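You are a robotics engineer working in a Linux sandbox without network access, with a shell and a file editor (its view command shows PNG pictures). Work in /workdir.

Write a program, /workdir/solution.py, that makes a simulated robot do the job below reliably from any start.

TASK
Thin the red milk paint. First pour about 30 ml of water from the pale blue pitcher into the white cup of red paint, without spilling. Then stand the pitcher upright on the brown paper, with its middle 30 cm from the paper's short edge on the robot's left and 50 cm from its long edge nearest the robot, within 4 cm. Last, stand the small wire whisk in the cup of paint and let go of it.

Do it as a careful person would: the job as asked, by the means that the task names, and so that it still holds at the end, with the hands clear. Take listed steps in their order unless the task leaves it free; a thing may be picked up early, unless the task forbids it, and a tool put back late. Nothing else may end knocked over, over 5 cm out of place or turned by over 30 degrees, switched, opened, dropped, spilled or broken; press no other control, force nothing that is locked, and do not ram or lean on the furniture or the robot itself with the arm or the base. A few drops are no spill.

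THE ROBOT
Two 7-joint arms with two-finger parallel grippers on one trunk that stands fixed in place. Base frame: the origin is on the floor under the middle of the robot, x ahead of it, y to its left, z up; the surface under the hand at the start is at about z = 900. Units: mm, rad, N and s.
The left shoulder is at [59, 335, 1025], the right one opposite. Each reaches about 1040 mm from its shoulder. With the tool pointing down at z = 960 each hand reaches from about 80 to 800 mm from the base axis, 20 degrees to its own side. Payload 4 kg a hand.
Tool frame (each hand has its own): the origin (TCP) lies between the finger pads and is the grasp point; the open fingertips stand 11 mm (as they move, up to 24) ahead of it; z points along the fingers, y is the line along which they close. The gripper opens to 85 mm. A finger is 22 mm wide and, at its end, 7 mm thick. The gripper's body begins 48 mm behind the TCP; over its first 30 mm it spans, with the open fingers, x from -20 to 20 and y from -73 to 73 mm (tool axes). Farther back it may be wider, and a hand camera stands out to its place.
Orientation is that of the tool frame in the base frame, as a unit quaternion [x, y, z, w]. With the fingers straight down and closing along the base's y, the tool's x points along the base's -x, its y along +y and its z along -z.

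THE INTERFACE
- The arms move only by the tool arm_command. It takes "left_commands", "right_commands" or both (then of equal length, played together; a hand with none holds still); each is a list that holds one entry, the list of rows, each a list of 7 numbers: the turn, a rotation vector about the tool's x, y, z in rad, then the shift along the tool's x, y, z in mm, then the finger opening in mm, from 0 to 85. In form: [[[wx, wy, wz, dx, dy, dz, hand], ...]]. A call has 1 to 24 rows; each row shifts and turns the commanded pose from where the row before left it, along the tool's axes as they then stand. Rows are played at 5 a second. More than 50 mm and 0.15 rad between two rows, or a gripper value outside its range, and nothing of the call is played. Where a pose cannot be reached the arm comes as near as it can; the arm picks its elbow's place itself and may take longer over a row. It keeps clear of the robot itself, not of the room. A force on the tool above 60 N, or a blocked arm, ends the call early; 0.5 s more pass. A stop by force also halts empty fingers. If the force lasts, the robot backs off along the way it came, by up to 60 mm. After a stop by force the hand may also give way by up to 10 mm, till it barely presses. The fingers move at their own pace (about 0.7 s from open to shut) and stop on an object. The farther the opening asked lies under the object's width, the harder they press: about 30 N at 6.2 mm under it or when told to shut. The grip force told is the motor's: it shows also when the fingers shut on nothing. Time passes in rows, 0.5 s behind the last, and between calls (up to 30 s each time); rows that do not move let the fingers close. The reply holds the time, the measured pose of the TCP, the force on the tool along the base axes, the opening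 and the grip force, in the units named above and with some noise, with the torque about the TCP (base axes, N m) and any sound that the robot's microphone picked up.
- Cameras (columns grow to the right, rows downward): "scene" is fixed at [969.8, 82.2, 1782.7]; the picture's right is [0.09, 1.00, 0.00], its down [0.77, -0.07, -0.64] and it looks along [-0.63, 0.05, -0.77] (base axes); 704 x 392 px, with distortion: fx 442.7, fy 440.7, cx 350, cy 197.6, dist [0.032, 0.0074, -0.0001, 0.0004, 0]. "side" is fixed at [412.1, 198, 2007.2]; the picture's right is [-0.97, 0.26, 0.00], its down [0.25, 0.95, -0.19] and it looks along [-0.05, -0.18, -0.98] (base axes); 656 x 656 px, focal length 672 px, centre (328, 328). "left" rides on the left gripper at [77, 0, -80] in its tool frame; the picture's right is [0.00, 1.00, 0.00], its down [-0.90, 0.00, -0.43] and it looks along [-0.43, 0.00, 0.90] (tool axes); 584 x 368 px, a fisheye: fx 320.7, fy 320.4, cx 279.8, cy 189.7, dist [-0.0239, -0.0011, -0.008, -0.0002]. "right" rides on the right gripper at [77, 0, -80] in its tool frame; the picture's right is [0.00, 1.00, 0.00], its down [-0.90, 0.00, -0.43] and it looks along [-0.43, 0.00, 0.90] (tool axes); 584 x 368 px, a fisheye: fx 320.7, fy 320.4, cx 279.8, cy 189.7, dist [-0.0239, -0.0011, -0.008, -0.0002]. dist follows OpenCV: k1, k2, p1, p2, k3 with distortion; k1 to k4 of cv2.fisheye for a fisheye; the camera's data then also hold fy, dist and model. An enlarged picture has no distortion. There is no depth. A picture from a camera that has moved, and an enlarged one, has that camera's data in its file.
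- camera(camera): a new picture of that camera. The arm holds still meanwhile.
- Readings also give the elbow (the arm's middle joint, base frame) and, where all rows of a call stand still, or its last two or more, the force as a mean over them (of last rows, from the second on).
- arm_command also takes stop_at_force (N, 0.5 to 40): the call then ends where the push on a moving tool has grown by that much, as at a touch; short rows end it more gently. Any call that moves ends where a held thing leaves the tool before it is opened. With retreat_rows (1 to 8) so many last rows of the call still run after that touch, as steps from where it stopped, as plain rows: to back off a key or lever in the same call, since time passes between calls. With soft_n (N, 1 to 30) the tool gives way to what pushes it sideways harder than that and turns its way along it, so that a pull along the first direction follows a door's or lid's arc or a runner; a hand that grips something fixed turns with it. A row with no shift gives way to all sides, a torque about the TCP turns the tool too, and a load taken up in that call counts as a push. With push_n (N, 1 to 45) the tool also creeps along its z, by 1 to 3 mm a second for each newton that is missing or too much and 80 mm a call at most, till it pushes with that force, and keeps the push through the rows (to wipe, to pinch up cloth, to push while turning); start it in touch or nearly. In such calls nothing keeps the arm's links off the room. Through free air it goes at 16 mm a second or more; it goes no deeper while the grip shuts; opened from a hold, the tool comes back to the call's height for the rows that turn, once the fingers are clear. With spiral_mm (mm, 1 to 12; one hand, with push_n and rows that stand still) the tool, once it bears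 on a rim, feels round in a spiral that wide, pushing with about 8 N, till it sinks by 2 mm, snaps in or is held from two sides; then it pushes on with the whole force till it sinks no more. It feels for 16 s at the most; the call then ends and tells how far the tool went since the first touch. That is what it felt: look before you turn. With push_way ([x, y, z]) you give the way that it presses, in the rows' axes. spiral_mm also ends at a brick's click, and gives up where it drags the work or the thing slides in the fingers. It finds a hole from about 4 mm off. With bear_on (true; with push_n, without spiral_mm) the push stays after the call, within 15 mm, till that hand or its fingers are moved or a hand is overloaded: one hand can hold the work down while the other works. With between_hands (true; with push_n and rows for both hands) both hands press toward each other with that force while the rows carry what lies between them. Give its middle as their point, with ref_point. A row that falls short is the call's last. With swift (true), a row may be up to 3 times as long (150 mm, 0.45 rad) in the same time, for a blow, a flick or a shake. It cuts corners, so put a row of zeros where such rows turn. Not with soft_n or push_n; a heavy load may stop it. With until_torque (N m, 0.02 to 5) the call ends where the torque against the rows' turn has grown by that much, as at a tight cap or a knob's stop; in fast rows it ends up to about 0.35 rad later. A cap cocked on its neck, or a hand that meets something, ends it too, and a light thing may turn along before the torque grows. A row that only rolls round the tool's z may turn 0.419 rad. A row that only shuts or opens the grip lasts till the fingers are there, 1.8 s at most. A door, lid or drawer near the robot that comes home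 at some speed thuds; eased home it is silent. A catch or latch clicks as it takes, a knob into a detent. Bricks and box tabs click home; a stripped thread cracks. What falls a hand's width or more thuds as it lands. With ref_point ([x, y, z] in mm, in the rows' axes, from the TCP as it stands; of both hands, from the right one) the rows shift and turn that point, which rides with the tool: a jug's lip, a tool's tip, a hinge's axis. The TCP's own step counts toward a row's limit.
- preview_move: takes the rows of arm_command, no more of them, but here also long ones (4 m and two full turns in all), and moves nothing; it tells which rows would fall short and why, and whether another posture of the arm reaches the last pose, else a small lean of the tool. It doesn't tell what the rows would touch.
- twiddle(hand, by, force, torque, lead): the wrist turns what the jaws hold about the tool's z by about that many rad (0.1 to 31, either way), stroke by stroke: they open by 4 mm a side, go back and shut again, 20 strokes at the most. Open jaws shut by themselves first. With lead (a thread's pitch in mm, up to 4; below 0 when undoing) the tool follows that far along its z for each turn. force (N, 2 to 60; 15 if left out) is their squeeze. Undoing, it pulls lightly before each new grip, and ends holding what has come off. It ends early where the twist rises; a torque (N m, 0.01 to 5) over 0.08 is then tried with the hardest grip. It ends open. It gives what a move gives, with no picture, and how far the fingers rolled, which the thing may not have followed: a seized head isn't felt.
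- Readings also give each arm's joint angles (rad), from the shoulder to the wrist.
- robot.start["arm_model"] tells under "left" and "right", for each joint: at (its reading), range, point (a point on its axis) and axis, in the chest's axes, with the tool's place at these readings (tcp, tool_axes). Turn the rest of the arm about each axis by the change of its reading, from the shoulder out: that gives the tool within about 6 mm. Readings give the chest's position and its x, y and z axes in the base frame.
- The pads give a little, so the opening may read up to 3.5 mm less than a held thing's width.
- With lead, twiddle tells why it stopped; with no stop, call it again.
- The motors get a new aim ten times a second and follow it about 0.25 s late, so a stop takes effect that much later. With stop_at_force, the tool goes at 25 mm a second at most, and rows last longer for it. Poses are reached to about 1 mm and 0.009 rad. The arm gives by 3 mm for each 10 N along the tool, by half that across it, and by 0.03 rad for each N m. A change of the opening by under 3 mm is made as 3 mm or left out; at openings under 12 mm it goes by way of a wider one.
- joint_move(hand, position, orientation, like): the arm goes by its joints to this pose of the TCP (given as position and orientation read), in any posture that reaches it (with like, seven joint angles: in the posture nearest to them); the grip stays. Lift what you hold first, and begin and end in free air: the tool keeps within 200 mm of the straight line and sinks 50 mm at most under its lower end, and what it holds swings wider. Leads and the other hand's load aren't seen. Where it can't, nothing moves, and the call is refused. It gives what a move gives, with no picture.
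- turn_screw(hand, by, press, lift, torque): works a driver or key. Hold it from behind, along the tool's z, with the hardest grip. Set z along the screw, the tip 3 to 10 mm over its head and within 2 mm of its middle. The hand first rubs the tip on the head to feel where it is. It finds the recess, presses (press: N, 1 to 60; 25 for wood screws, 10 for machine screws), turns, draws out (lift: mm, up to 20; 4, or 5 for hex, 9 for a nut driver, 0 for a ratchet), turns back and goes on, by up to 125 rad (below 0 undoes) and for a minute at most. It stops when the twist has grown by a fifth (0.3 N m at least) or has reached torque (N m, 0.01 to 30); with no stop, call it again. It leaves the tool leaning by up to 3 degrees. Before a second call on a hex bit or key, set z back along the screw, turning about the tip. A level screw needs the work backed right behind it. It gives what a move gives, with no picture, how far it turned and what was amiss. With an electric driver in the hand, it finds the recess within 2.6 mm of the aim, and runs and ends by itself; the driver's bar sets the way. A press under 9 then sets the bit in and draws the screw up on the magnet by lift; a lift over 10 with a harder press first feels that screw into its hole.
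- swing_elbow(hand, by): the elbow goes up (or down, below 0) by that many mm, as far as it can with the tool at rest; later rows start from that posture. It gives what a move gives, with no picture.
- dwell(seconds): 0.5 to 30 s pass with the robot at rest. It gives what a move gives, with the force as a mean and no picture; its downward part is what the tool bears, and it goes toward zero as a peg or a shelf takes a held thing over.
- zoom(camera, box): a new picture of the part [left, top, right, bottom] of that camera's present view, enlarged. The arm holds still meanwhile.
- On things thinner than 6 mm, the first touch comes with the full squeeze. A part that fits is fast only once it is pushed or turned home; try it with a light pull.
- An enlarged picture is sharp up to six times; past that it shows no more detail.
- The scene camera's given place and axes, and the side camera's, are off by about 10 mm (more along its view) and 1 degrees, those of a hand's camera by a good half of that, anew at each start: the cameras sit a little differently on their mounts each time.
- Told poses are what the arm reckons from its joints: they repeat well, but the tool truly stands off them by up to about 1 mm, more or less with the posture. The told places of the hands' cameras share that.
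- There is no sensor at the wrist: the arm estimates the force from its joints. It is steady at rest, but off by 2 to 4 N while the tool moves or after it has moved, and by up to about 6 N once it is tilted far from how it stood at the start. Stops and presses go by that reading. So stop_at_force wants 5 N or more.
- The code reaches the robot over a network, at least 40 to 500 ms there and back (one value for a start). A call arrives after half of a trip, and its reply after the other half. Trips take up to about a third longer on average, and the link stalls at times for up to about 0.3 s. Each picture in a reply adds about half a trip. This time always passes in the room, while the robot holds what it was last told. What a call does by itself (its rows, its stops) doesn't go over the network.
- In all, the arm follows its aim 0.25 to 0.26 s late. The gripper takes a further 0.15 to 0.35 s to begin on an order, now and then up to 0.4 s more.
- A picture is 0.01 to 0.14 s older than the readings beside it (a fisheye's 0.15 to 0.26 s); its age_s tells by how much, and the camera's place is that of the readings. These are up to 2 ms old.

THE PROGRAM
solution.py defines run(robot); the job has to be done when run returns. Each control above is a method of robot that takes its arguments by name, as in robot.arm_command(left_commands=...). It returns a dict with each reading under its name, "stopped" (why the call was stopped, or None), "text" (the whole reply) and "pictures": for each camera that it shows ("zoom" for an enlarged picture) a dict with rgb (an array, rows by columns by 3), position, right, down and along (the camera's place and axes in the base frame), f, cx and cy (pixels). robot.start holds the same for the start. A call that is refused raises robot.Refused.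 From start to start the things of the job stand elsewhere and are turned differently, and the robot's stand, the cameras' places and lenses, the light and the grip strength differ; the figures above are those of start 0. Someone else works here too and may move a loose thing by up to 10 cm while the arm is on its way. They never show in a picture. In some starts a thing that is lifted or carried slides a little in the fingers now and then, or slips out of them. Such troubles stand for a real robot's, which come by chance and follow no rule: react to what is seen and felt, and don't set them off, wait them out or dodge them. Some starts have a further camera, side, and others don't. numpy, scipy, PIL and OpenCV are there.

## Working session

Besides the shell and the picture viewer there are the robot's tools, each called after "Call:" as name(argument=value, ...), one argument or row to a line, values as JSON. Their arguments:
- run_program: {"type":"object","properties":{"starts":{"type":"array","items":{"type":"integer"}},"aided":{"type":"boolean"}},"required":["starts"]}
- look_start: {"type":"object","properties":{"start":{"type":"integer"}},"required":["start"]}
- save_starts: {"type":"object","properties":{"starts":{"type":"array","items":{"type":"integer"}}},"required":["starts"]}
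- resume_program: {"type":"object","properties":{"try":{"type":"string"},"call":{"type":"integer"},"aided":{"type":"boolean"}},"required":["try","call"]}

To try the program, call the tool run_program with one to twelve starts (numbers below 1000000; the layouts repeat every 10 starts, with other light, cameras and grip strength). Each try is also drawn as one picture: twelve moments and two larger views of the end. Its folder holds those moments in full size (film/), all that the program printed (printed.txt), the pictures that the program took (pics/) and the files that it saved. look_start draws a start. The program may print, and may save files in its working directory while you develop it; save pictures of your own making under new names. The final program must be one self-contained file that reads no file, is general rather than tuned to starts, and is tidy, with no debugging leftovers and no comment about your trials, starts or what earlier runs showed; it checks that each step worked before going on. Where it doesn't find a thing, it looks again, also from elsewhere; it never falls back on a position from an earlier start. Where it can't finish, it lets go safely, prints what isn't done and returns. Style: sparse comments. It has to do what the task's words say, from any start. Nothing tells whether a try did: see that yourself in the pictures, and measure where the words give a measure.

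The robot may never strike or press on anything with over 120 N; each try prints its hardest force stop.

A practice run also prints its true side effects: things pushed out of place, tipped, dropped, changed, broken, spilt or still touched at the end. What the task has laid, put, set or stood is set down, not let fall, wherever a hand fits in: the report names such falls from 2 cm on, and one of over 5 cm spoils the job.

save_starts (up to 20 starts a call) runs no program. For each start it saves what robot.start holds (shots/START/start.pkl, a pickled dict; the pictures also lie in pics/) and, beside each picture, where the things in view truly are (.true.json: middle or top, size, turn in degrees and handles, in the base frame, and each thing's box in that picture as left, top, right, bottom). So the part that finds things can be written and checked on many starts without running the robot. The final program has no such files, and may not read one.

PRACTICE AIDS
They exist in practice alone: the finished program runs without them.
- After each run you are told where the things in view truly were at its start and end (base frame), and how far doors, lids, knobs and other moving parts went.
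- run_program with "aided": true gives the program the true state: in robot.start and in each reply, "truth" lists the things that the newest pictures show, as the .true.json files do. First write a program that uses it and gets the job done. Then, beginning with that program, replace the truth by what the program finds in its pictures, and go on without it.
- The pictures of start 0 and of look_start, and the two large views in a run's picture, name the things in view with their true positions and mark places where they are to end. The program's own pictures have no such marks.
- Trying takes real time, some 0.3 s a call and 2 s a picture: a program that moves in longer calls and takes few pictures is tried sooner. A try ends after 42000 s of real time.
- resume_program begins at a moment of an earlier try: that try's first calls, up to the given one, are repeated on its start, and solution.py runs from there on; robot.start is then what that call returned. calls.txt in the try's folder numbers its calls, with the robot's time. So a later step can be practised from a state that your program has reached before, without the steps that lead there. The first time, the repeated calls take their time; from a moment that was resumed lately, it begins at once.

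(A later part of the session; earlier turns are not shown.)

```bash
cd /workdir && ls && ls src dev && wc -l src/*.py && cat dev/build.sh
```

```text
__pycache__
dev
old
pics
runs
shots
solution.py
src
start0
dev:
build.sh
e1.py
e10.py
e11.py
e12.py
e13.py
e14.py
e15.py
e16.py
e2.py
e3.py
e4.py
e5.py
e6.py
e7.py
e8.py
e9.py
e9lib.py
errs.pkl
halo.py
joblib.py
kin.py
lib0.py
lm.py
logm.py
m.png
m1.png
m2.png
m3.png
mk.sh
mkvar.py
mock.py
mont.py
off.py
par.py
pours.pkl
quiet.py
rec.py
resume.py
rooms.pkl
rooms2.pkl
sc_a.png
sc_b.png
show.sh
sum2.sh
summ.py
survey.pkl
t1.py
t10.py
t11.py
t12.py
t13.py
t14.py
t15.py
t16.py
t17.py
t18.py
t19.py
t2.py
t20.py
t21.py
t22.py
t23.py
t24.py
t25.py
t26.py
t27.py
t28.py
t29.py
t3.py
t30.py
t31.py
t32.py
t33.py
t34.py
t35.py
t36.py
t37.py
t38.py
t39.py
t4.py
t40.py
t41.py
t42.py
t43.py
t44.py
t45.py
t46.py
t47.py
t48.py
t49.py
t5.py
t50.py
t51.py
t52.py
t53.py
t54.py
t55.py
t56.py
t57.py
t58.py
t59.py
t6.py
t7.py
t8.py
t9.py
truthlib.py
var.sh
x0.py
x1.py
x2.py
x3.py
x4.py
x5.py
xb.sh

src:
a_base.py
b_view.py
c1_calib.py
c2_colour.py
c3_find.py
d_plan.py
e_job.py
  310 src/a_base.py
   92 src/b_view.py
   70 src/c1_calib.py
  157 src/c2_colour.py
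  160 src/c3_find.py
  260 src/d_plan.py
  572 src/e_job.py
 1621 total
#!/bin/sh
# build.sh dry|wet|final
cd /workdir; cat src/[a-e]*.py > solution.py
[ "$1" = dry ] && { echo "DRY=True"; cat dev/rec.py; } >> solution.py
[ "$1" = wet ] && { echo "DRY=False"; cat dev/rec.py; } >> solution.py
python3 -m py_compile solution.py && wc -l solution.py
```

```bash
cd /workdir && cat src/e_job.py
```

```text
# ---------------------------------------------------------------- the job

# Where the hand cameras go to see the table: hand, camera place, point looked at, roll in degrees.
STATIONS = [("right", (400, -40, 1300), (380, -170), 110), ("right", (300, -200, 1350), (280, -170), 130),
            ("right", (370, -200, 1360), (420, -160), 180), ("right", (400, -400, 1310), (400, -200), -110),
            ("right", (430, -620, 1250), (450, -380), -110),
            ("left", (420, 450, 1310), (480, 270), 110), ("left", (400, 230, 1360), (520, 230), 180),
            ("left", (400, 70, 1300), (480, 260), -110), ("left", (300, 400, 1350), (450, 400), 180)]
ASIDE = np.array([-90, 150, 0])
PRESS_N = 20.0
ML_PER_MM = 7.1
ML_PER_RAD = 1100.0  # what the pitcher gives in the end for a tilt past the brink
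ML_AHEAD = 14.0  # the tilt is set for this much more than is wanted, to keep the stream brisk
DRAIN_S = 3.5
# A still, a stirred and a churning surface: ml that it reads too low, its scatter, and the odds that it looks uneven.
SURFACES = np.array([[0, 1, 0.04], [4, 2, 0.1], [11, 5.5, 0.6]])


class Gauge:
    """Tells by the liquid's edge on the cup's far wall how much has come into the cup."""

    def __init__(self, body, hand, cup, bearing):
        self.body, self.hand, self.cup = body, hand, cup
        self.facing = bearing + np.pi + rad(np.arange(-45, 46, 9.0))
        wall = place_of(cup) + 48 * heading(self.facing)
        self.box = body.look(hand).box_round(np.r_[wall + 22 * UP, wall + 64 * UP], 15)
        view = body.zoom(hand, self.box)
        rough = np.median(paint_levels(view, cup, self.facing, np.full(len(wall), 22.0), 40))
        self.base = paint_levels(view, cup, self.facing, np.full(len(wall), rough - 5), 10)
        if np.median(np.abs(self.base - rough)) > 1.5:
            raise Again("the paint's level is not to be seen")

    def read(self):
        """Millilitres added, and whether the surface is uneven."""
        levels = paint_levels(self.body.zoom(self.hand, self.box), self.cup, self.facing, self.base - 4, 15)
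        added = (levels - self.base) * ML_PER_MM
        return np.median(added), np.median(np.abs(added - np.median(added))) > 2.5


class Stream:
    """Reckons what has left the pitcher for many guesses at its brink and pace, and weighs them by the gauge."""

    def __init__(self):
        self.brink, self.pace, self.churns = combinations(rad(np.arange(52, 88, 0.05)), np.linspace(-0.4, 0.4, 5), [0, 1])
        self.misfit = 0.5 * ((self.brink - rad(66)) / rad(6)) ** 2 + 0.5 * (self.pace / 0.2) ** 2 + 1.2 * self.churns
        self.out = np.zeros(len(self.brink))
        self.since = self.tilt = 0.0

    def after(self, seconds):
        due = np.maximum(ML_PER_RAD * (self.tilt - self.brink) - self.out, 0)
        return self.out + due * (1 - np.exp(-seconds * np.exp(self.pace) / DRAIN_S))

    def tilted(self, now, tilt):
        self.out, self.since, self.tilt = self.after(now - self.since), now, tilt

    def weigh(self, seconds, reading, uneven):
        unseen, scatter, odds = SURFACES[(self.tilt > self.brink - rad(0.6)) * (1 + self.churns)].T
        off = (self.after(seconds) - unseen - reading) / scatter
        self.misfit += np.log(scatter * (1 + off ** 2) / (odds if uneven else 1 - odds))

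    def settle(self, amount):
        self.misfit = 0.3 * self.misfit + 0.5 * ((self.out - amount) / 2) ** 2
        self.out[:] = amount

    def likely(self, values, share=0.5):
        order = np.argsort(values)
        weights = np.cumsum(np.exp(self.misfit.min() - self.misfit[order]))
        return values[order[np.searchsorted(weights, share * weights[-1])]]


class Job:
    def __init__(self, robot):
        self.body = Body(robot)
        self.fixed = Room(180.0)
        self.at, self.stand = {}, None
        self.worker, self.holder = HANDS
        self.held = self.taken = self.grip = self.width = self.tilt = self.hold = self.unloaded = None
        self.poured, self.misses = 0.0, collections.Counter()

    # ------------------------------------------------------------ getting about

    def room(self, hand, *left_out):
        """What this hand has to keep off; without a hand, neither arm is in it."""
        room = self.fixed.beside(self.body.frame, np.full(len(self.body.frame), 48))
        if hand:
            room = room.beside(self.body.balls(other(hand)), BALL_RADII)
        for name in self.at.keys() - {self.held, *left_out}:
            room = room.including(name, self.at[name])
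        return room

    def travel(self, hand, ways):
        """Goes by the joints to the entry posture of the best way that can be got to; gives that way, or None."""
        body, arm, room = self.body, self.body.arms[hand], self.room(hand)
        t = np.linspace(0, 1, 10)[:, None, None]
        ways = Ways(ways, cost=ways.cost + 0.04 * norm(ways.entry - body.joints(hand))).best(8)
        for k, goal in enumerate(ways.entry):
            start = body.joints(hand)
            vias = (start + goal) / 2 + arm.rng.normal(size=(80, 7)) * np.linspace(0, 0.7, 80)[:, None]
            vias = np.clip(vias, arm.low + 0.1, arm.high - 0.1)
            balls = arm.balls(np.r_[start + t * (vias - start), vias + t * (goal - vias)].reshape(-1, 7))
            gaps = np.minimum(arm.own_gap(balls), room.gap(balls[:, 3:], BALL_RADII[3:]) - 10).reshape(20, -1)
            need = np.minimum(30, np.minimum(gaps[0, 0] + 6 * np.arange(20), gaps[-1, 0] + 6 * np.arange(20)[::-1]) - 3)
            clear = np.flatnonzero((gaps >= need[:, None]).all(0))
            if len(clear):
                via = vias[clear[0]]
                if clear[0] == 0 and body.jump(hand, goal) or all(
                        body.jump(hand, q) for q in ((start + via) / 2, via, (via + goal) / 2, goal)):
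                    return ways(k)
        return None

    def visit(self, hand, poses):
        arm = self.body.arms[hand]
        q, _ = arm.postures(poses, self.body.joints(hand), max(8, 72 // len(poses)))
        return self.travel(hand, Ways(entry=q, ease=ease_of(arm, q, self.room(hand), 85), cost=np.zeros(len(q)))) is not None

    def rest(self, hand):
        place = [300, 1.25 * self.body.arms[hand].shoulder[1], TABLE + 340]
        return self.visit(hand, pose(place, about("z", rad(np.arange(0, 360, 45.0))) @ about("y", np.pi)))

    def move(self, hand, waypoints, step, **options):
        """A move that is stopped is taken back to the last waypoint passed."""
        passed = np.concatenate([self.body.tool(hand)[None], np.reshape(waypoints, (-1, 4, 4))])
        stopped = self.body.follow(hand, waypoints, step, **options)
        self.check_grip()
        if stopped:
            distances = norm(place_of(passed) - place_of(self.body.tool(hand)))
            self.body.follow(hand, passed[max(distances.argmin() - 1, 0)], 8, turn=0.04)
            raise Again(f"the {hand} arm stopped: {stopped}")

    def withdraw(self, hand, by):
        tool = self.body.tool(hand) @ pose([0, 0, -by])
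        self.body.follow(hand, [tool, shifted(tool, 40 * UP)], 12)

    # ------------------------------------------------------------ looking

    def look_from(self, hand, eye, target, rolls):
        poses = camera_poses(np.array(eye, float), np.r_[target[:2], TABLE], rad(rolls))
        return [self.body.look(hand)] if self.visit(hand, poses) else []

    def look_over_table(self, hands, shift=(0, 0, 0)):
        views = []
        for hand in hands:
            self.body.set_fingers(hand, 0)
            for _, eye, target, roll in (station for station in STATIONS if station[0] == hand):
                views += self.look_from(hand, np.add(eye, shift), target, roll + np.array([-12, 0, 12]))
            self.rest(hand)
        return views

    def survey(self):
        views = []
        for shift in ((0, 0, 0), (70, 40, -20), (-50, -50, 30)):
            views += self.look_over_table(HANDS, shift)
            calibrate(views, self.body.mount_error)
            found = {name: find(views) for name, find in FIND.items()}
            self.at, self.stand = {name: T for name, T in found.items() if T is not None}, find_stand(views)
            if len(self.at) == len(found) and self.stand is not None:
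                break
        missing = [name for name in ("pitcher", "cup") if name not in self.at] + ["paper"] * (self.stand is None)
        if missing:
            raise Trouble("did not find the " + ", the ".join(missing))
        self.fixed = Room(height_map(views, self.at))
        if place_of(self.at["pitcher"])[1] < place_of(self.at["cup"])[1]:
            self.holder, self.worker = HANDS

    def search(self, hand, name, near):
        """Looks for a thing round a place, and then over the whole table."""
        shoulder = self.body.arms[hand].shoulder * [1, 1, 0]
        out = (near - shoulder) * [1, 1, 0]
        eyes = shoulder + min(norm(out), 440) * heading(np.arctan2(out[1], out[0]) + np.array([-0.3, 0, 0.3])) + (TABLE + 400) * UP
        self.body.set_fingers(hand, 0)
        views = [view for eye in eyes for view in self.look_from(hand, eye, near, np.arange(0, 360, 30.0))]
        T = FIND[name](views) if views else None
        if T is None:
            T = FIND[name](self.look_over_table([h for h in HANDS if self.hold is None or h != self.holder]))
        if T is None:
            raise Trouble(f"did not find the {name}")
        self.at[name] = T

    def confirm(self, hand, name):
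        """A last look before a touch; small errors are taken up, and a thing that has been moved is sought anew."""
        before = self.at[name]
        T = REFIND[name]([self.body.look(hand)], before)
        if T is None or norm(place_of(T) - place_of(before)) > 12:
            self.withdraw(hand, 40)
            self.body.shift(hand, 50 * UP, 20)
            self.search(hand, name, place_of(before))
            raise Again(f"the {name} was not where it had been seen")
        self.at[name] = T

    # ------------------------------------------------------------ holding the cup

    def rated_holds(self, jug):
        """Ways to hold the cup, rated by the room they leave for pouring from this pitcher and for the whisk."""
        body, cup, arm, holder = self.body, self.at["cup"], self.body.arms[self.worker], self.body.arms[self.holder]
        near = body.joints(self.worker)
        if self.hold is None:
            ways = holds(holder, body.joints(self.holder), cup, self.room(None, "cup", "pitcher").including("pitcher", jug))
        else:
            ways = Ways(q=body.joints(self.holder)[None], bearing=self.hold.bearing[None], ease=np.ones(1), cost=np.zeros(1))
        room = self.room(None, "pitcher")
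        options = pours(arm, grasps(arm, near, "pitcher", jug, room), jug, cup, self.room(None, "pitcher", "cup"))
        options = options.best(200, np.c_[options.index, wrap(options.yaw) * 8, options.postures[:, -1, [2, 4]] > 0])
        ways = leaving_room(ways, holder, arm, "pitcher", options)
        return self.rated_for_whisk(ways).best(8)

    def rated_for_whisk(self, ways):
        if "whisk" not in self.at:
            return ways
        arm, room = self.body.arms[self.worker], self.room(None, "pitcher", "whisk")
        options = dips(arm, grasps(arm, self.body.joints(self.worker), "whisk", self.at["whisk"], room), self.at["whisk"], self.at["cup"], room)
        options = options.best(150, np.c_[options.index, options.handle * 8, options.roll * 2])
        return leaving_room(ways, self.body.arms[self.holder], arm, "whisk", options)

    def hold_cup(self, ways):
        """The light cup is held down by its rim while things go into it."""
        body, hand = self.body, self.holder
        if body.opening(hand) < 80:
            body.set_fingers(hand, 85)
        way = self.travel(hand, ways)
        if way is None:
            raise Again("found no way to the cup")
        self.move(hand, [way.ready], 25)
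        self.confirm(hand, "cup")
        self.move(hand, [shifted(pressing(self.at["cup"], way.bearing, way.pitch), 24 * UP)], 15)
        self.confirm(hand, "cup")
        self.hold = way
        self.move(hand, [shifted(pressing(self.at["cup"], way.bearing, way.pitch), 5 * UP)], 6)
        body.wait(0.5)
        self.unloaded = body.force(hand)[2]
        self.press()

    def press(self):
        for _ in range(22):
            if self.body.force(self.holder)[2] - self.unloaded > PRESS_N - 2:
                return self.body.bear_down(self.holder, PRESS_N + self.unloaded)
            self.body.shift(self.holder, -1.5 * UP, 2)
        self.free_cup()
        self.search(self.holder, "cup", place_of(self.at["cup"]))
        raise Again("did not feel the cup")

    def keep_pressing(self):
        if self.body.force(self.holder)[2] - self.unloaded < PRESS_N - 6:
            self.press()

    def free_cup(self):
        if self.hold is not None:
            bearing, self.hold = self.hold.bearing, None
            self.body.shift(self.holder, (8 + 0.6 * PRESS_N) * UP, 3)
            tool = self.body.tool(self.holder)
            self.body.follow(self.holder, [shifted(tool, 8 * UP + 45 * heading(bearing)), shifted(tool, 90 * UP + 70 * heading(bearing))], 10)

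    # ------------------------------------------------------------ taking and carrying

    def grasps_of(self, name):
        hand = self.worker
        if self.held == name:
            return Ways(index=np.zeros(1), q=self.body.joints(hand)[None], grip=self.grip[None], ease=np.ones(1), cost=np.zeros(1))
        return grasps(self.body.arms[hand], self.body.joints(hand), name, self.at[name], self.room(hand, name), self.misses[name])

    def pose_of(self, name):
        return self.body.tool(self.worker) @ inv(self.grip) if self.held == name else self.at[name]

    def planned(self, name, plan, relay=True):
        """Takes the thing, if it is not yet in the hand, in a way that suits the plan; gives the best way on from there."""
        if self.held != name:
            ways = plan(self.grasps_of(name), self.at[name])
            for _ in range(2):
                if ways.top < 0.4:
                    ways = max(ways, plan(self.grasps_of(name), self.at[name]), key=lambda ways: ways.top)
            aside = self.spare_spot(self.stand + ASIDE)
            if name == "pitcher" and relay and ways.top < -1 and norm(place_of(self.at[name]) - aside) > 60:
                self.put_jug(self.planned(name, self.placing_at(aside), False))
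                raise Again("the pitcher had to be moved first")
            self.take(name, ways.best(20, ways.entry * 3))
        ways = plan(self.grasps_of(name), self.pose_of(name))
        if ways.top < -1:
            self.put_back()
            raise Again(f"found no way on with the {name}")
        return ways.best(1)(0)

    def take(self, name, ways):
        body, hand, sizes = self.body, self.worker, GRIPS[name]
        way = self.travel(hand, ways)
        if way is None:
            raise Again(f"found no way to the {name}")
        body.set_fingers(hand, sizes.open)
        for back in (sizes.back, 50):
            self.move(hand, [self.at[name] @ way.grip @ pose([0, 0, -back])], 20)
            self.confirm(hand, name)
        goal = self.at[name] @ way.grip
        body.follow(hand, [goal], 5, stop_at_force=9)
        if norm(place_of(body.tool(hand)) - place_of(goal)) < 6:
            body.set_fingers(hand, sizes.held + 12)
            body.set_fingers(hand, 0)
            self.held = name
            self.grip = self.taken = inv(self.at[name]) @ body.tool(hand)
            self.width = body.opening(hand)
            self.move(hand, [shifted(body.tool(hand), 22 * UP)], 5)
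        if self.held is None:
            self.misses[name] += 1
            self.lost(name, place_of(self.at[name]))
        if name == "pitcher":
            self.level_jug()

    def check_grip(self):
        if self.held and abs(self.body.opening(self.worker) - GRIPS[self.held].held) > 0.15 * GRIPS[self.held].held + 3:
            self.lost(self.held, place_of(self.pose_of(self.held)))

    def lost(self, name, near):
        """Lets what the hand has missed or lost come to rest, and looks for it."""
        self.held = None
        self.at[name] = pose(np.r_[near[:2], place_of(self.at[name])[2]], axes_of(self.at[name]))
        self.body.wait(1)
        self.body.set_fingers(self.worker, GRIPS[name].open)
        self.withdraw(self.worker, 80)
        self.body.wait(4)
        self.search(self.worker, name, near)
        raise Again(f"the {name} is not in the hand")

    def see_grip(self):
        """Finds how the pitcher hangs in the fingers: most likely as it was taken, else as it was last, or swung."""
        view, tool = self.body.look(self.worker), self.body.tool(self.worker)
        guesses = [(self.taken, 0.4, 0.0)] + [(self.grip @ pose(R=about("y", swing)), 1.0, 0.06 + 0.4 * abs(swing))
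                                              for swing in rad([0, -10, 10, -20, 20])]
        best = 0.68
        for grip, looseness, doubt in guesses:
            shape = [carry(inv(grip), part) for part in JUG]
            T, share = fit_shape([view], "blue", shape, tool, looseness * np.array([5, 2, 6, 0.06, 0.15, 0.06]))
            if share - doubt > best:
                best, self.grip = share - doubt, grip @ inv(T) @ tool

    def mind_grip(self, strictly=True):
        """A pitcher that has slid in the fingers is set down, to be taken anew; unless strictly, only if it can be at once."""
        slide = inv(self.taken) @ self.grip
        slid = norm(place_of(slide)) > 10 or norm(rotvec(axes_of(slide))) > rad(11) or self.width - self.body.opening(self.worker) > 2.5
        if slid and (strictly or self.place_below() is not None):
            self.put_back(soon=True)
            raise Again("the pitcher slid in the fingers")

    def place_below(self):
        """Where the pitcher in the hand can be stood at once and taken again, or None."""
        T, now = self.at["pitcher"], self.pose_of("pitcher")
        if norm(place_of(now) - place_of(T)) < 50 and norm(turn_between(now, T)) < 0.5:
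            return T
        below = np.r_[carry(now, JUG_CENTRE[None])[0, :2], TABLE]
        T = pose(self.spare_spot(below, np.inf), about("z", angles_of(now)[0]))
        route = Ways(path=blend(now, T, 5)[None], ease=np.ones(1), cost=np.zeros(1))
        ways = carried(self.body.arms[self.worker], self.grasps_of("pitcher"), route, self.room(self.worker), "pitcher", 80)
        return T if norm(place_of(T) - below) < 50 and len(ways.ease) else None

    def level_jug(self):
        self.see_grip()
        self.mind_grip()
        self.move(self.worker, [shifted(self.at["pitcher"], CARRY_HEIGHT * UP) @ self.grip], 6, turn=0.04)

    def carry_jug(self, route, strictly):
        """In stages, with a look at the grip after each."""
        for stage in np.array_split(route, 3):
            self.move(self.worker, stage @ self.grip, 22, turn=0.08, ease=True)
            self.see_grip()
            self.mind_grip(strictly)

    def set_down(self, T):
        """Lowers what is held till the table takes it, and lets go."""
        body, hand, name = self.body, self.worker, self.held
        self.move(hand, [shifted(T, 8 * UP) @ self.grip], 6, turn=0.04)
        body.follow(hand, [shifted(T, -14 * UP) @ self.grip], 2, stop_at_force=8)
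        self.held, self.at[name] = None, T
        body.set_fingers(hand, GRIPS[name].held + 10)
        body.set_fingers(hand, GRIPS[name].open)

    def leave_jug(self, T):
        self.set_down(T)
        self.body.follow(self.worker, [self.body.tool(self.worker) @ pose([0, 0, -70])], 10)
        self.confirm(self.worker, "pitcher")
        self.withdraw(self.worker, 10)

    def put_jug(self, way):
        self.carry_jug(way.path[1:-1], strictly=False)
        self.leave_jug(way.path[-1])

    def placing_at(self, spot):
        return lambda ways, jug: placings(self.body.arms[self.worker], ways, jug, spot, self.room(self.worker, "pitcher"))

    def spare_spot(self, near, within=570):
        """A free place on the paper for the pitcher, not too far from the shoulder."""
        spots = self.stand + np.stack(combinations(np.arange(-380, 121, 20.0), np.arange(-500, 221, 20.0), 0), -1)
        free = self.room(self.worker, "pitcher").gap(spots[:, None] + 110 * UP, np.zeros(1)) > 108
        reach = norm((spots - self.body.arms[self.worker].shoulder)[:, :2])
        return spots[(norm(spots - near) + 1e3 * ~free + 3 * np.maximum(reach - within, 0)).argmin()]

    def put_back(self, soon=False):
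        if self.held is None:
            return
        T, now = self.at[self.held], self.pose_of(self.held)
        if self.held == "pitcher":
            below = self.place_below()
            if below is T or soon and below is not None:
                return self.leave_jug(below)
            near, aside = self.spare_spot(place_of(now)), self.spare_spot(self.stand + ASIDE)
            for spot in [near] * soon + [aside, place_of(T), near]:
                ways = self.placing_at(spot)(self.grasps_of("pitcher"), now).best(1)
                if len(ways.ease):
                    return self.put_jug(ways(0))
        self.move(self.worker, [shifted(self.body.tool(self.worker), 70 * UP), shifted(T, 90 * UP) @ self.grip], 15, turn=0.06)
        self.set_down(T)
        self.withdraw(self.worker, 80)

    def turn_jug(self, merit):
        """Stands the pitcher another way round, if that makes for a much better pour."""
        plan = self.placing_at(self.spare_spot(self.stand + ASIDE))
        ways = plan(self.grasps_of("pitcher"), self.at["pitcher"])
        ends = ways.best(7, wrap(angles_of(ways.path[:, -1])[0]) / rad(60))
        merits = [self.rated_holds(T).top + 0.3 * own for T, own in zip(ends.path[:, -1], ends.merit)]
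        if max(merits, default=-9) > merit + 0.35:
            yaw = angles_of(ends.path[np.argmax(merits), -1])[0]

            def turned(ways, jug):
                ways = plan(ways, jug)
                return ways(np.abs(wrap(angles_of(ways.path[:, -1])[0] - yaw)) < rad(10))

            self.put_jug(self.planned("pitcher", turned))
            return True
        return False

    # ------------------------------------------------------------ the three steps

    def pour(self):
        body, arm = self.body, self.body.arms[self.worker]
        if self.held is None:
            ways = self.rated_holds(self.at["pitcher"])
            if ways.top < -0.05 and self.turn_jug(ways.top):
                ways = self.rated_holds(self.at["pitcher"])
            if self.hold is not None and ways.top < -1:
                self.free_cup()
                self.rest(self.holder)
                raise Again("the hand on the cup leaves no room to pour")
            if self.hold is None:
                if body.tool(self.worker)[2, 3] < TABLE + 300:
                    self.rest(self.worker)
                self.hold_cup(ways)
        way = self.planned("pitcher", lambda ways, jug: pours(arm, ways, jug, self.at["cup"], self.room(self.worker, "pitcher", "cup")))
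        self.carry_jug(way.path[1:1 - len(TILTS)], strictly=True)
        self.keep_pressing()
        self.meter(way.yaw)

    def tip(self, yaw, tilt, speed):
        path = pouring(self.at["cup"], yaw, np.linspace(self.tilt, tilt, 5)) @ self.grip
        self.tilt = tilt
        self.move(self.worker, path[1:], 15, turn=speed, start=path[0])

    def meter(self, yaw):
        """Lets water run, tips back and reads the level at rest, till enough is in."""
        self.tilt, before, start = FIRST_TILT, self.poured, DRY_TILT
        self.move(self.worker, [pouring(self.at["cup"], yaw, self.tilt) @ self.grip], 5, turn=0.02)
        gauge, stream = Gauge(self.body, self.holder, self.at["cup"], self.hold.bearing), Stream()
        try:
            while self.poured < POUR_ML - 5.5:
                self.tip(yaw, start, 0.03)
                self.trickle(yaw, gauge, stream, POUR_ML - before)
                reached = self.tilt
                self.tip(yaw, reached - rad(10), 0.06)
                self.body.wait(2.5)
                stream.settle(np.median([gauge.read()[0] for _ in range(3)]))
                self.poured = before + stream.likely(stream.out)
                start = min(reached, stream.likely(stream.brink + stream.out / ML_PER_RAD, 0.1))
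        except Again:
            self.poured = max(self.poured, before + stream.likely(stream.after(1)))
            raise
        finally:
            if self.held:
                self.tip(yaw, FIRST_TILT, 0.04)

    def trickle(self, yaw, gauge, stream, wanted):
        """Tilts on and reads the gauge by turns, and returns when it is time to tip back."""
        beat = 1.0
        while self.tilt < MOST_TILT + rad(10):
            now = self.body.now["time"]
            stream.tilted(now, angles_of(self.pose_of("pitcher"))[1])
            stream.weigh(beat / 2, *gauge.read())
            for delay in np.arange(0, 0.8 * beat, 0.1):
                if stream.likely(stream.after(beat + delay)) > wanted - 0.5:
                    time.sleep(delay)
                    return stream.tilted(now + beat + delay, 0.0)
            aim = stream.likely(stream.brink, 0.3) + (wanted + ML_AHEAD) / ML_PER_RAD
            self.tip(yaw, self.tilt + np.clip(aim - stream.tilt, rad(0.03), rad(1.05)), 0.03)
            beat = self.body.now["time"] - now
        raise Trouble("the pitcher gives no more water")

    def stand_jug(self):
        inward = unit((self.body.arms[self.worker].shoulder - self.stand) * [1, 1, 0])

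        def plan(ways, jug):
            first = self.placing_at(self.stand + 8 * inward)(ways, jug)
            return first if first.top > 0.1 else self.placing_at(self.stand + 20 * inward)(ways, jug)

        def off():
            return self.held or norm(carry(self.at["pitcher"], JUG_MIDDLE[None])[0] - self.stand) > 28

        if off():
            self.put_jug(self.planned("pitcher", plan))
        if off():
            raise Again("the pitcher stands off its place")

    def stand_whisk(self):
        body, hand, arm = self.body, self.worker, self.body.arms[self.worker]
        if "whisk" not in self.at:
            self.search(hand, "whisk", place_of(self.at["cup"]))

        def plan(ways, whisk):
            ways = dips(arm, ways, whisk, self.at["cup"], self.room(hand, "whisk"))
            return ways(handle_clears(ways.handle, self.hold.bearing))

        if self.held is None and (self.hold is None or plan(self.grasps_of("whisk"), self.at["whisk"]).top < -1):
            ways = self.rated_for_whisk(holds(body.arms[self.holder], body.joints(self.holder), self.at["cup"], self.room(None, "cup")))
            if not (ways.leaves > -1).any():
                self.search(hand, "whisk", place_of(self.at["whisk"]))
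                raise Again("found no way to take the whisk")
            self.free_cup()
            self.rest(hand)
            self.hold_cup(ways(ways.leaves > -1))
        way = self.planned("whisk", plan)
        self.move(hand, way.path[:-2] @ self.grip, 22)
        self.keep_pressing()
        self.move(hand, way.path[-2:] @ self.grip, 9, turn=0.03)
        self.held = None
        del self.at["whisk"]
        body.set_fingers(hand, 25)
        body.follow(hand, [body.tool(hand) @ pose([0, 0, -40])], 12)
        self.free_cup()
        self.withdraw(hand, 30)
        body.set_fingers(hand, 70)
        _, share = fit_shape([body.look(hand)], "red", WHISK_HANDLE, way.path[-1], [8, 12, 8, 0, 0.15, 0.15])
        if share < 0.3:
            self.search(hand, "whisk", place_of(self.at["cup"]))
            raise Again("the whisk did not stay in the cup")

    def clear_off(self):
        self.put_back()
        self.rest(self.worker)
        self.free_cup()
        self.rest(self.holder)


def attempt(step, tries=8):
    for left in range(tries - 1, -1, -1):
        try:
            return step()
        except Again as why:
            if not left:
                raise
            print(f"Trying again: {why}.")


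def run(robot):
    job = Job(robot)
    steps = {"find the things": job.survey, "pour the water": job.pour,
             "stand the pitcher on its place": job.stand_jug, "stand the whisk in the cup": job.stand_whisk}
    try:
        for name, step in list(steps.items()):
            attempt(step)
            del steps[name]
    except Exception as why:
        print(f"Stopped: {why}. Not done: {'; '.join(steps)}.")
    try:
        attempt(job.clear_off, 2)
    except Exception as why:
        print(f"Could not clear the hands: {why}.")
    if not steps:
        print(f"Done, with about {job.poured:.0f} ml poured.")
```

```bash
cd /workdir && cat src/a_base.py
```

```text
"""Thin the red paint: pour 30 ml from the pitcher, stand the pitcher on the paper, stand the whisk in the cup."""
import collections
import copy
import time

import cv2
import numpy as np
from scipy import ndimage, optimize, spatial

UP = np.array([0.0, 0.0, 1.0])
TABLE = 900.0
POUR_ML = 30.0
FROM_LEFT, FROM_NEAR = 300.0, 500.0
UNSURVEYED_HEIGHT = 80.0
HANDS = ("left", "right")
rad = np.radians


class Trouble(Exception):
    """A step cannot be done."""


class Again(Trouble):
    """Things are not as planned; the step is to be planned anew."""


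# ---------------------------------------------------------------- geometry (poses are 4 x 4, also stacked)

def unit(v):
    v = np.asarray(v, float)
    return v / (np.linalg.norm(v, axis=-1, keepdims=True) + 1e-12)


def norm(v):
    return np.linalg.norm(v, axis=-1)


def wrap(angle):
    return (angle + np.pi) % (2 * np.pi) - np.pi


def heading(angle):
    angle = np.asarray(angle, float)
    return np.stack([np.cos(angle), np.sin(angle), 0 * angle], -1)


def skew(v):
    x, y, z = np.moveaxis(v, -1, 0)
    o = 0 * x
    return np.stack([o, -z, y, z, o, -x, -y, x, o], -1).reshape(v.shape[:-1] + (3, 3))


def rotation(w):
    w = np.asarray(w, float)
    angle, k = norm(w)[..., None, None], skew(unit(w))
    return np.eye(3) + np.sin(angle) * k + (1 - np.cos(angle)) * k @ k


def rotvec(R):
    v = np.stack([R[..., 2, 1] - R[..., 1, 2], R[..., 0, 2] - R[..., 2, 0], R[..., 1, 0] - R[..., 0, 1]], -1)
    return unit(v) * np.arctan2(norm(v), np.trace(R, axis1=-2, axis2=-1) - 1)[..., None]


def about(axis, angle):
    return rotation(np.multiply.outer(angle, np.eye(3)["xyz".index(axis)]))


def pose(p=(0, 0, 0), R=np.eye(3)):
    p = np.asarray(p, float)
    T = np.zeros(np.broadcast_shapes(p.shape[:-1], R.shape[:-2]) + (4, 4))
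    T[..., :3, :3], T[..., :3, 3], T[..., 3, 3] = R, p, 1
    return T


def place_of(T):
    return T[..., :3, 3]


def axes_of(T):
    return T[..., :3, :3]


def shifted(T, by):
    return pose(place_of(T) + by, axes_of(T))


def carry(T, points):
    return points @ np.swapaxes(axes_of(T), -1, -2) + place_of(T)[..., None, :]


inv = np.linalg.inv


def turn_between(A, B):
    return rotvec(np.swapaxes(axes_of(A), -1, -2) @ axes_of(B))


def blend(A, B, steps):
    """Poses after A up to B, along a new first axis."""
    t = np.arange(1, steps + 1) / steps
    A, B = np.broadcast_arrays(A, B)
    return pose(place_of(A) + np.multiply.outer(t, place_of(B) - place_of(A)),
                axes_of(A) @ rotation(np.multiply.outer(t, turn_between(A, B))))


def quaternion(R):
    m = R + R.T - np.trace(R) * np.eye(3)
    v = np.array([R[2, 1] - R[1, 2], R[0, 2] - R[2, 0], R[1, 0] - R[0, 1]])
    return np.linalg.eigh(np.block([[m, v[:, None]], [v, np.trace(R)]]))[1][:, -1]


def from_quaternion(q):
    q = unit(q)
    k = skew(q[:3])
    return np.eye(3) + 2 * q[3] * k + 2 * k @ k


# ---------------------------------------------------------------- the arms

HAND_BALLS = np.array([[0, 4, 4, 13], [0, -4, 4, 13], [0, 10, -22, 15], [0, -10, -22, 15], [0, 24, -62, 22], [0, -24, -62, 22],
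                       [0, 0, -105, 42], [0, 0, -155, 46], [77, 0, -85, 26], [58, 22, -178, 28], [58, -22, -178, 28]], float)
HAND_SPREAD = np.outer([0.5, -0.5, 0.5, -0.5, 0.34, -0.34, 0, 0, 0, 0, 0], [0, 1, 0])
LINK_BALLS = [(1, 3, t, 50) for t in np.linspace(0, 1, 7)] + [(3, 5, t, 47) for t in np.linspace(0.2, 1, 5)] \
    + [(5, 6, t, 46) for t in (0.35, 0.7)]
BALL_RADII = np.r_[[b[3] for b in LINK_BALLS], HAND_BALLS[:, 3]]
FINGERS = len(LINK_BALLS) + np.arange(4)
TRUNK_RADIUS = 45
CAMERA = pose([77, 0, -80], np.array([[0, 1, 0], unit([-0.9025, 0, -0.4308]), unit([-0.4308, 0, 0.9025])]).T)


class Arm:
    """Kinematics of one arm, for many postures at once."""

    def __init__(self, start, name):
        model = start["arm_model"][name]
        chest = pose(start["chest position"], np.array(start["chest axes"]).T)
        self.at = np.array(model["at"])
        self.low, self.high = np.array(model["range"]).T
        self.points = carry(chest, np.array(model["point"]))
        self.axes = unit(np.array(model["axis"]) @ axes_of(chest).T)
        self.cross = skew(self.axes)
        self.tool = chest @ pose(model["tcp"], from_quaternion(quaternion(np.array(model["tool_axes"]).T)))
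        self.shoulder = self.points[1]
        self.foot = np.linspace(self.shoulder - 180 * UP, self.shoulder, 4)
        self.rng = np.random.default_rng(0)

    def forward(self, q):
        d = (q - self.at)[..., None, None]
        turns = np.eye(3) + np.sin(d) * self.cross + (1 - np.cos(d)) * (self.cross @ self.cross)
        R, t = np.tile(np.eye(3), (len(q), 1, 1)), np.zeros((len(q), 3))
        points, axes = np.empty((2, len(q), 7, 3))
        for i in range(7):
            points[:, i], axes[:, i] = R @ self.points[i] + t, R @ self.axes[i]
            R = R @ turns[:, i]
            t = points[:, i] - R @ self.points[i]
        return pose(t, R) @ self.tool, points, axes

    def solve(self, goal, q, rounds, margin=0.0):
        """Least joint change from q to each goal; also tells which goals were reached."""
        for i in range(rounds + 1):
            T, points, axes = self.forward(q)
            miss = np.c_[(place_of(goal) - place_of(T)) / 300, rotvec(axes_of(goal) @ np.swapaxes(axes_of(T), 1, 2))]
            if i == rounds:
                return q, norm(miss) < 0.008
            miss *= np.minimum(1, 0.5 / (norm(miss) + 1e-9))[:, None]
            J = np.concatenate([np.cross(axes, place_of(T)[:, None] - points) / 300, axes], 2)
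            push = (J @ miss[..., None])[..., 0]
            J[((q <= self.low + margin) & (push < 0)) | ((q >= self.high - margin) & (push > 0))] = 0
            step = J @ np.linalg.solve(np.swapaxes(J, 1, 2) @ J + 0.001 * np.eye(6), miss[..., None])
            q = np.clip(q + step[..., 0], self.low + margin, self.high - margin)

    def postures(self, goals, near, tries):
        """Different postures that reach the goals, with the index of each one's goal."""
        index = np.repeat(np.arange(len(goals)), tries)
        q = self.rng.uniform([-1.6, -0.3, -1.3, 0.5, -2.8, -1.9, -2.9], [2.2, 1.2, 1.3, 2, 2.8, 1.9, 2.9], (len(index), 7))
        q[::tries] = near
        q, reached = self.solve(goals[index], q, 25, 0.07)
        return q[reached], index[reached]

    def slack(self, q):
        return np.minimum(q - self.low, self.high - q).min(-1)

    def balls(self, q, opening=85.0):
        T, points, _ = self.forward(q)
        links = np.stack([points[:, a] * (1 - t) + points[:, b] * t for a, b, t, _ in LINK_BALLS], 1)
        return np.concatenate([links, carry(T, HAND_BALLS[:, :3] + opening * HAND_SPREAD)], 1)

    def own_gap(self, balls):
        """Clearance from the trunk, from the arm's own foot and from its upper arm."""
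        trunk = norm(balls[..., :2]) - BALL_RADII - TRUNK_RADIUS
        outer, radii = balls[:, 11:], BALL_RADII[11:]
        inner = np.concatenate([np.broadcast_to(self.foot, (len(balls), 4, 3)), balls[:, 1:4]], 1)
        return np.minimum(trunk.min(1), (norm(outer[:, :, None] - inner[:, None]).min(2) - radii - 50).min(1))


def gap_between(balls, radii, others, other_radii):
    gaps = spatial.distance.cdist(others, balls.reshape(-1, 3))
    gaps -= other_radii[:, None]
    return (gaps.min(0).reshape(balls.shape[:-1]) - radii).min(-1)


# ---------------------------------------------------------------- the link to the robot

class Body:
    def __init__(self, robot):
        self.robot = robot
        self.now = dict(robot.start)
        self.arms = {hand: Arm(robot.start, hand) for hand in HANDS}
        self.asked = {hand: min(85.0, self.now[hand + "_opening"]) for hand in HANDS}
        self.mount_error = {hand: np.zeros(6) for hand in HANDS}
        self.paper_tints = {hand: [] for hand in HANDS}
        self.frame = np.concatenate([np.outer(np.arange(850, 1400, 50), UP)] + [arm.foot for arm in self.arms.values()])

    def call(self, name, **arguments):
        reply = getattr(self.robot, name)(**arguments)
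        self.now.update(reply)
        return reply

    def tool(self, hand):
        return pose(self.now[hand + "_position"], from_quaternion(self.now[hand + "_orientation"]))

    def joints(self, hand):
        return np.array(self.now[hand + "_joint angles"])

    def balls(self, hand):
        return self.arms[hand].balls(self.joints(hand)[None], self.opening(hand))[0]

    def opening(self, hand):
        return self.now[hand + "_opening"]

    def force(self, hand):
        return np.array(self.now[hand + "_contact_force"])

    def wait(self, seconds):
        return self.call("dwell", seconds=seconds)

    def rows(self, hand, start, path):
        steps = inv(np.concatenate([start[None], path[:-1]])) @ path
        return np.c_[rotvec(axes_of(steps)), place_of(steps), np.full(len(path), self.asked[hand])].tolist()

    def follow(self, hand, waypoints, step=35.0, turn=0.1, ease=False, start=None, **options):
        """Runs the tool through the waypoints, reckoned from start if given; tells why it stopped early, or None."""
        start = self.tool(hand) if start is None else start
        path = paced(np.concatenate([start[None], np.reshape(waypoints, (-1, 4, 4))]), step, turn, ease)
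        for first in range(0, len(path), 24):
            part = path[first:first + 24]
            reply = self.call("arm_command", **{hand + "_commands": [self.rows(hand, start, part)]}, **options)
            if reply["stopped"]:
                return reply["stopped"]
            start = part[-1]
            miss = inv(start) @ self.tool(hand)
            if norm(place_of(miss)) > 14 or norm(rotvec(axes_of(miss))) > 0.08:
                return "out of reach"
        return None

    def shift(self, hand, by, step, **options):
        return self.follow(hand, [shifted(self.tool(hand), by)], step, **options)

    def set_fingers(self, hand, opening):
        self.asked[hand] = float(opening)
        self.call("arm_command", **{hand + "_commands": [[[0, 0, 0, 0, 0, 0, float(opening)]] * 2]})

    def bear_down(self, hand, force):
        """The hand goes on pressing down till it is moved."""
        self.call("arm_command", **{hand + "_commands": [[[0, 0, 0, 0, 0, 0, self.asked[hand]]] * 4]},
                  push_n=float(force), push_way=(-UP @ axes_of(self.tool(hand))).tolist(), bear_on=True)

    def jump(self, hand, q):
        """Goes to a posture by the joints; tells whether it got there."""
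        goal = self.arms[hand].forward(q[None])[0][0]
        try:
            reply = self.call("joint_move", hand=hand, position=place_of(goal).tolist(),
                              orientation=quaternion(axes_of(goal)).tolist(), like=q.tolist())
        except self.robot.Refused:
            return False
        return not reply["stopped"] and norm(place_of(self.tool(hand)) - place_of(goal)) < 10

    def look(self, camera):
        return self.view(camera, self.call("camera", camera=camera)["pictures"][camera])

    def zoom(self, camera, box):
        return self.view(camera, self.call("zoom", camera=camera, box=[int(v) for v in box])["pictures"]["zoom"])

    def view(self, camera, picture):
        return View(picture, camera, self.mount_error[camera], self.tool(camera), self.opening(camera), self.paper_tints[camera])


def paced(waypoints, step, turn, ease):
    """Rows of even length along the waypoints, shorter at each call's ends if eased."""
    A, B = waypoints[:-1], waypoints[1:]
    turns = turn_between(A, B)
    lengths = np.maximum(norm(place_of(B) - place_of(A)) / step, norm(turns) / turn) + 1e-9
    marks = np.r_[0, np.cumsum(lengths)]
    count = int(np.ceil(marks[-1]))
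    while True:
        k = np.arange(count)
        to_end = np.minimum(np.minimum(k % 24, 23 - k % 24), count - 1 - k)
        weights = np.minimum(1, (to_end + 1) / 4) if ease else np.ones(count)
        if weights.sum() >= marks[-1]:
            break
        count += 1
    at = np.cumsum(weights) / weights.sum() * marks[-1]
    i = np.clip(np.searchsorted(marks, at) - 1, 0, len(A) - 1)
    t = ((at - marks[i]) / lengths[i])[:, None]
    return pose(place_of(A)[i] * (1 - t) + place_of(B)[i] * t, axes_of(A)[i] @ rotation(turns[i] * t))


def other(hand):
    return HANDS[1 - HANDS.index(hand)]
```

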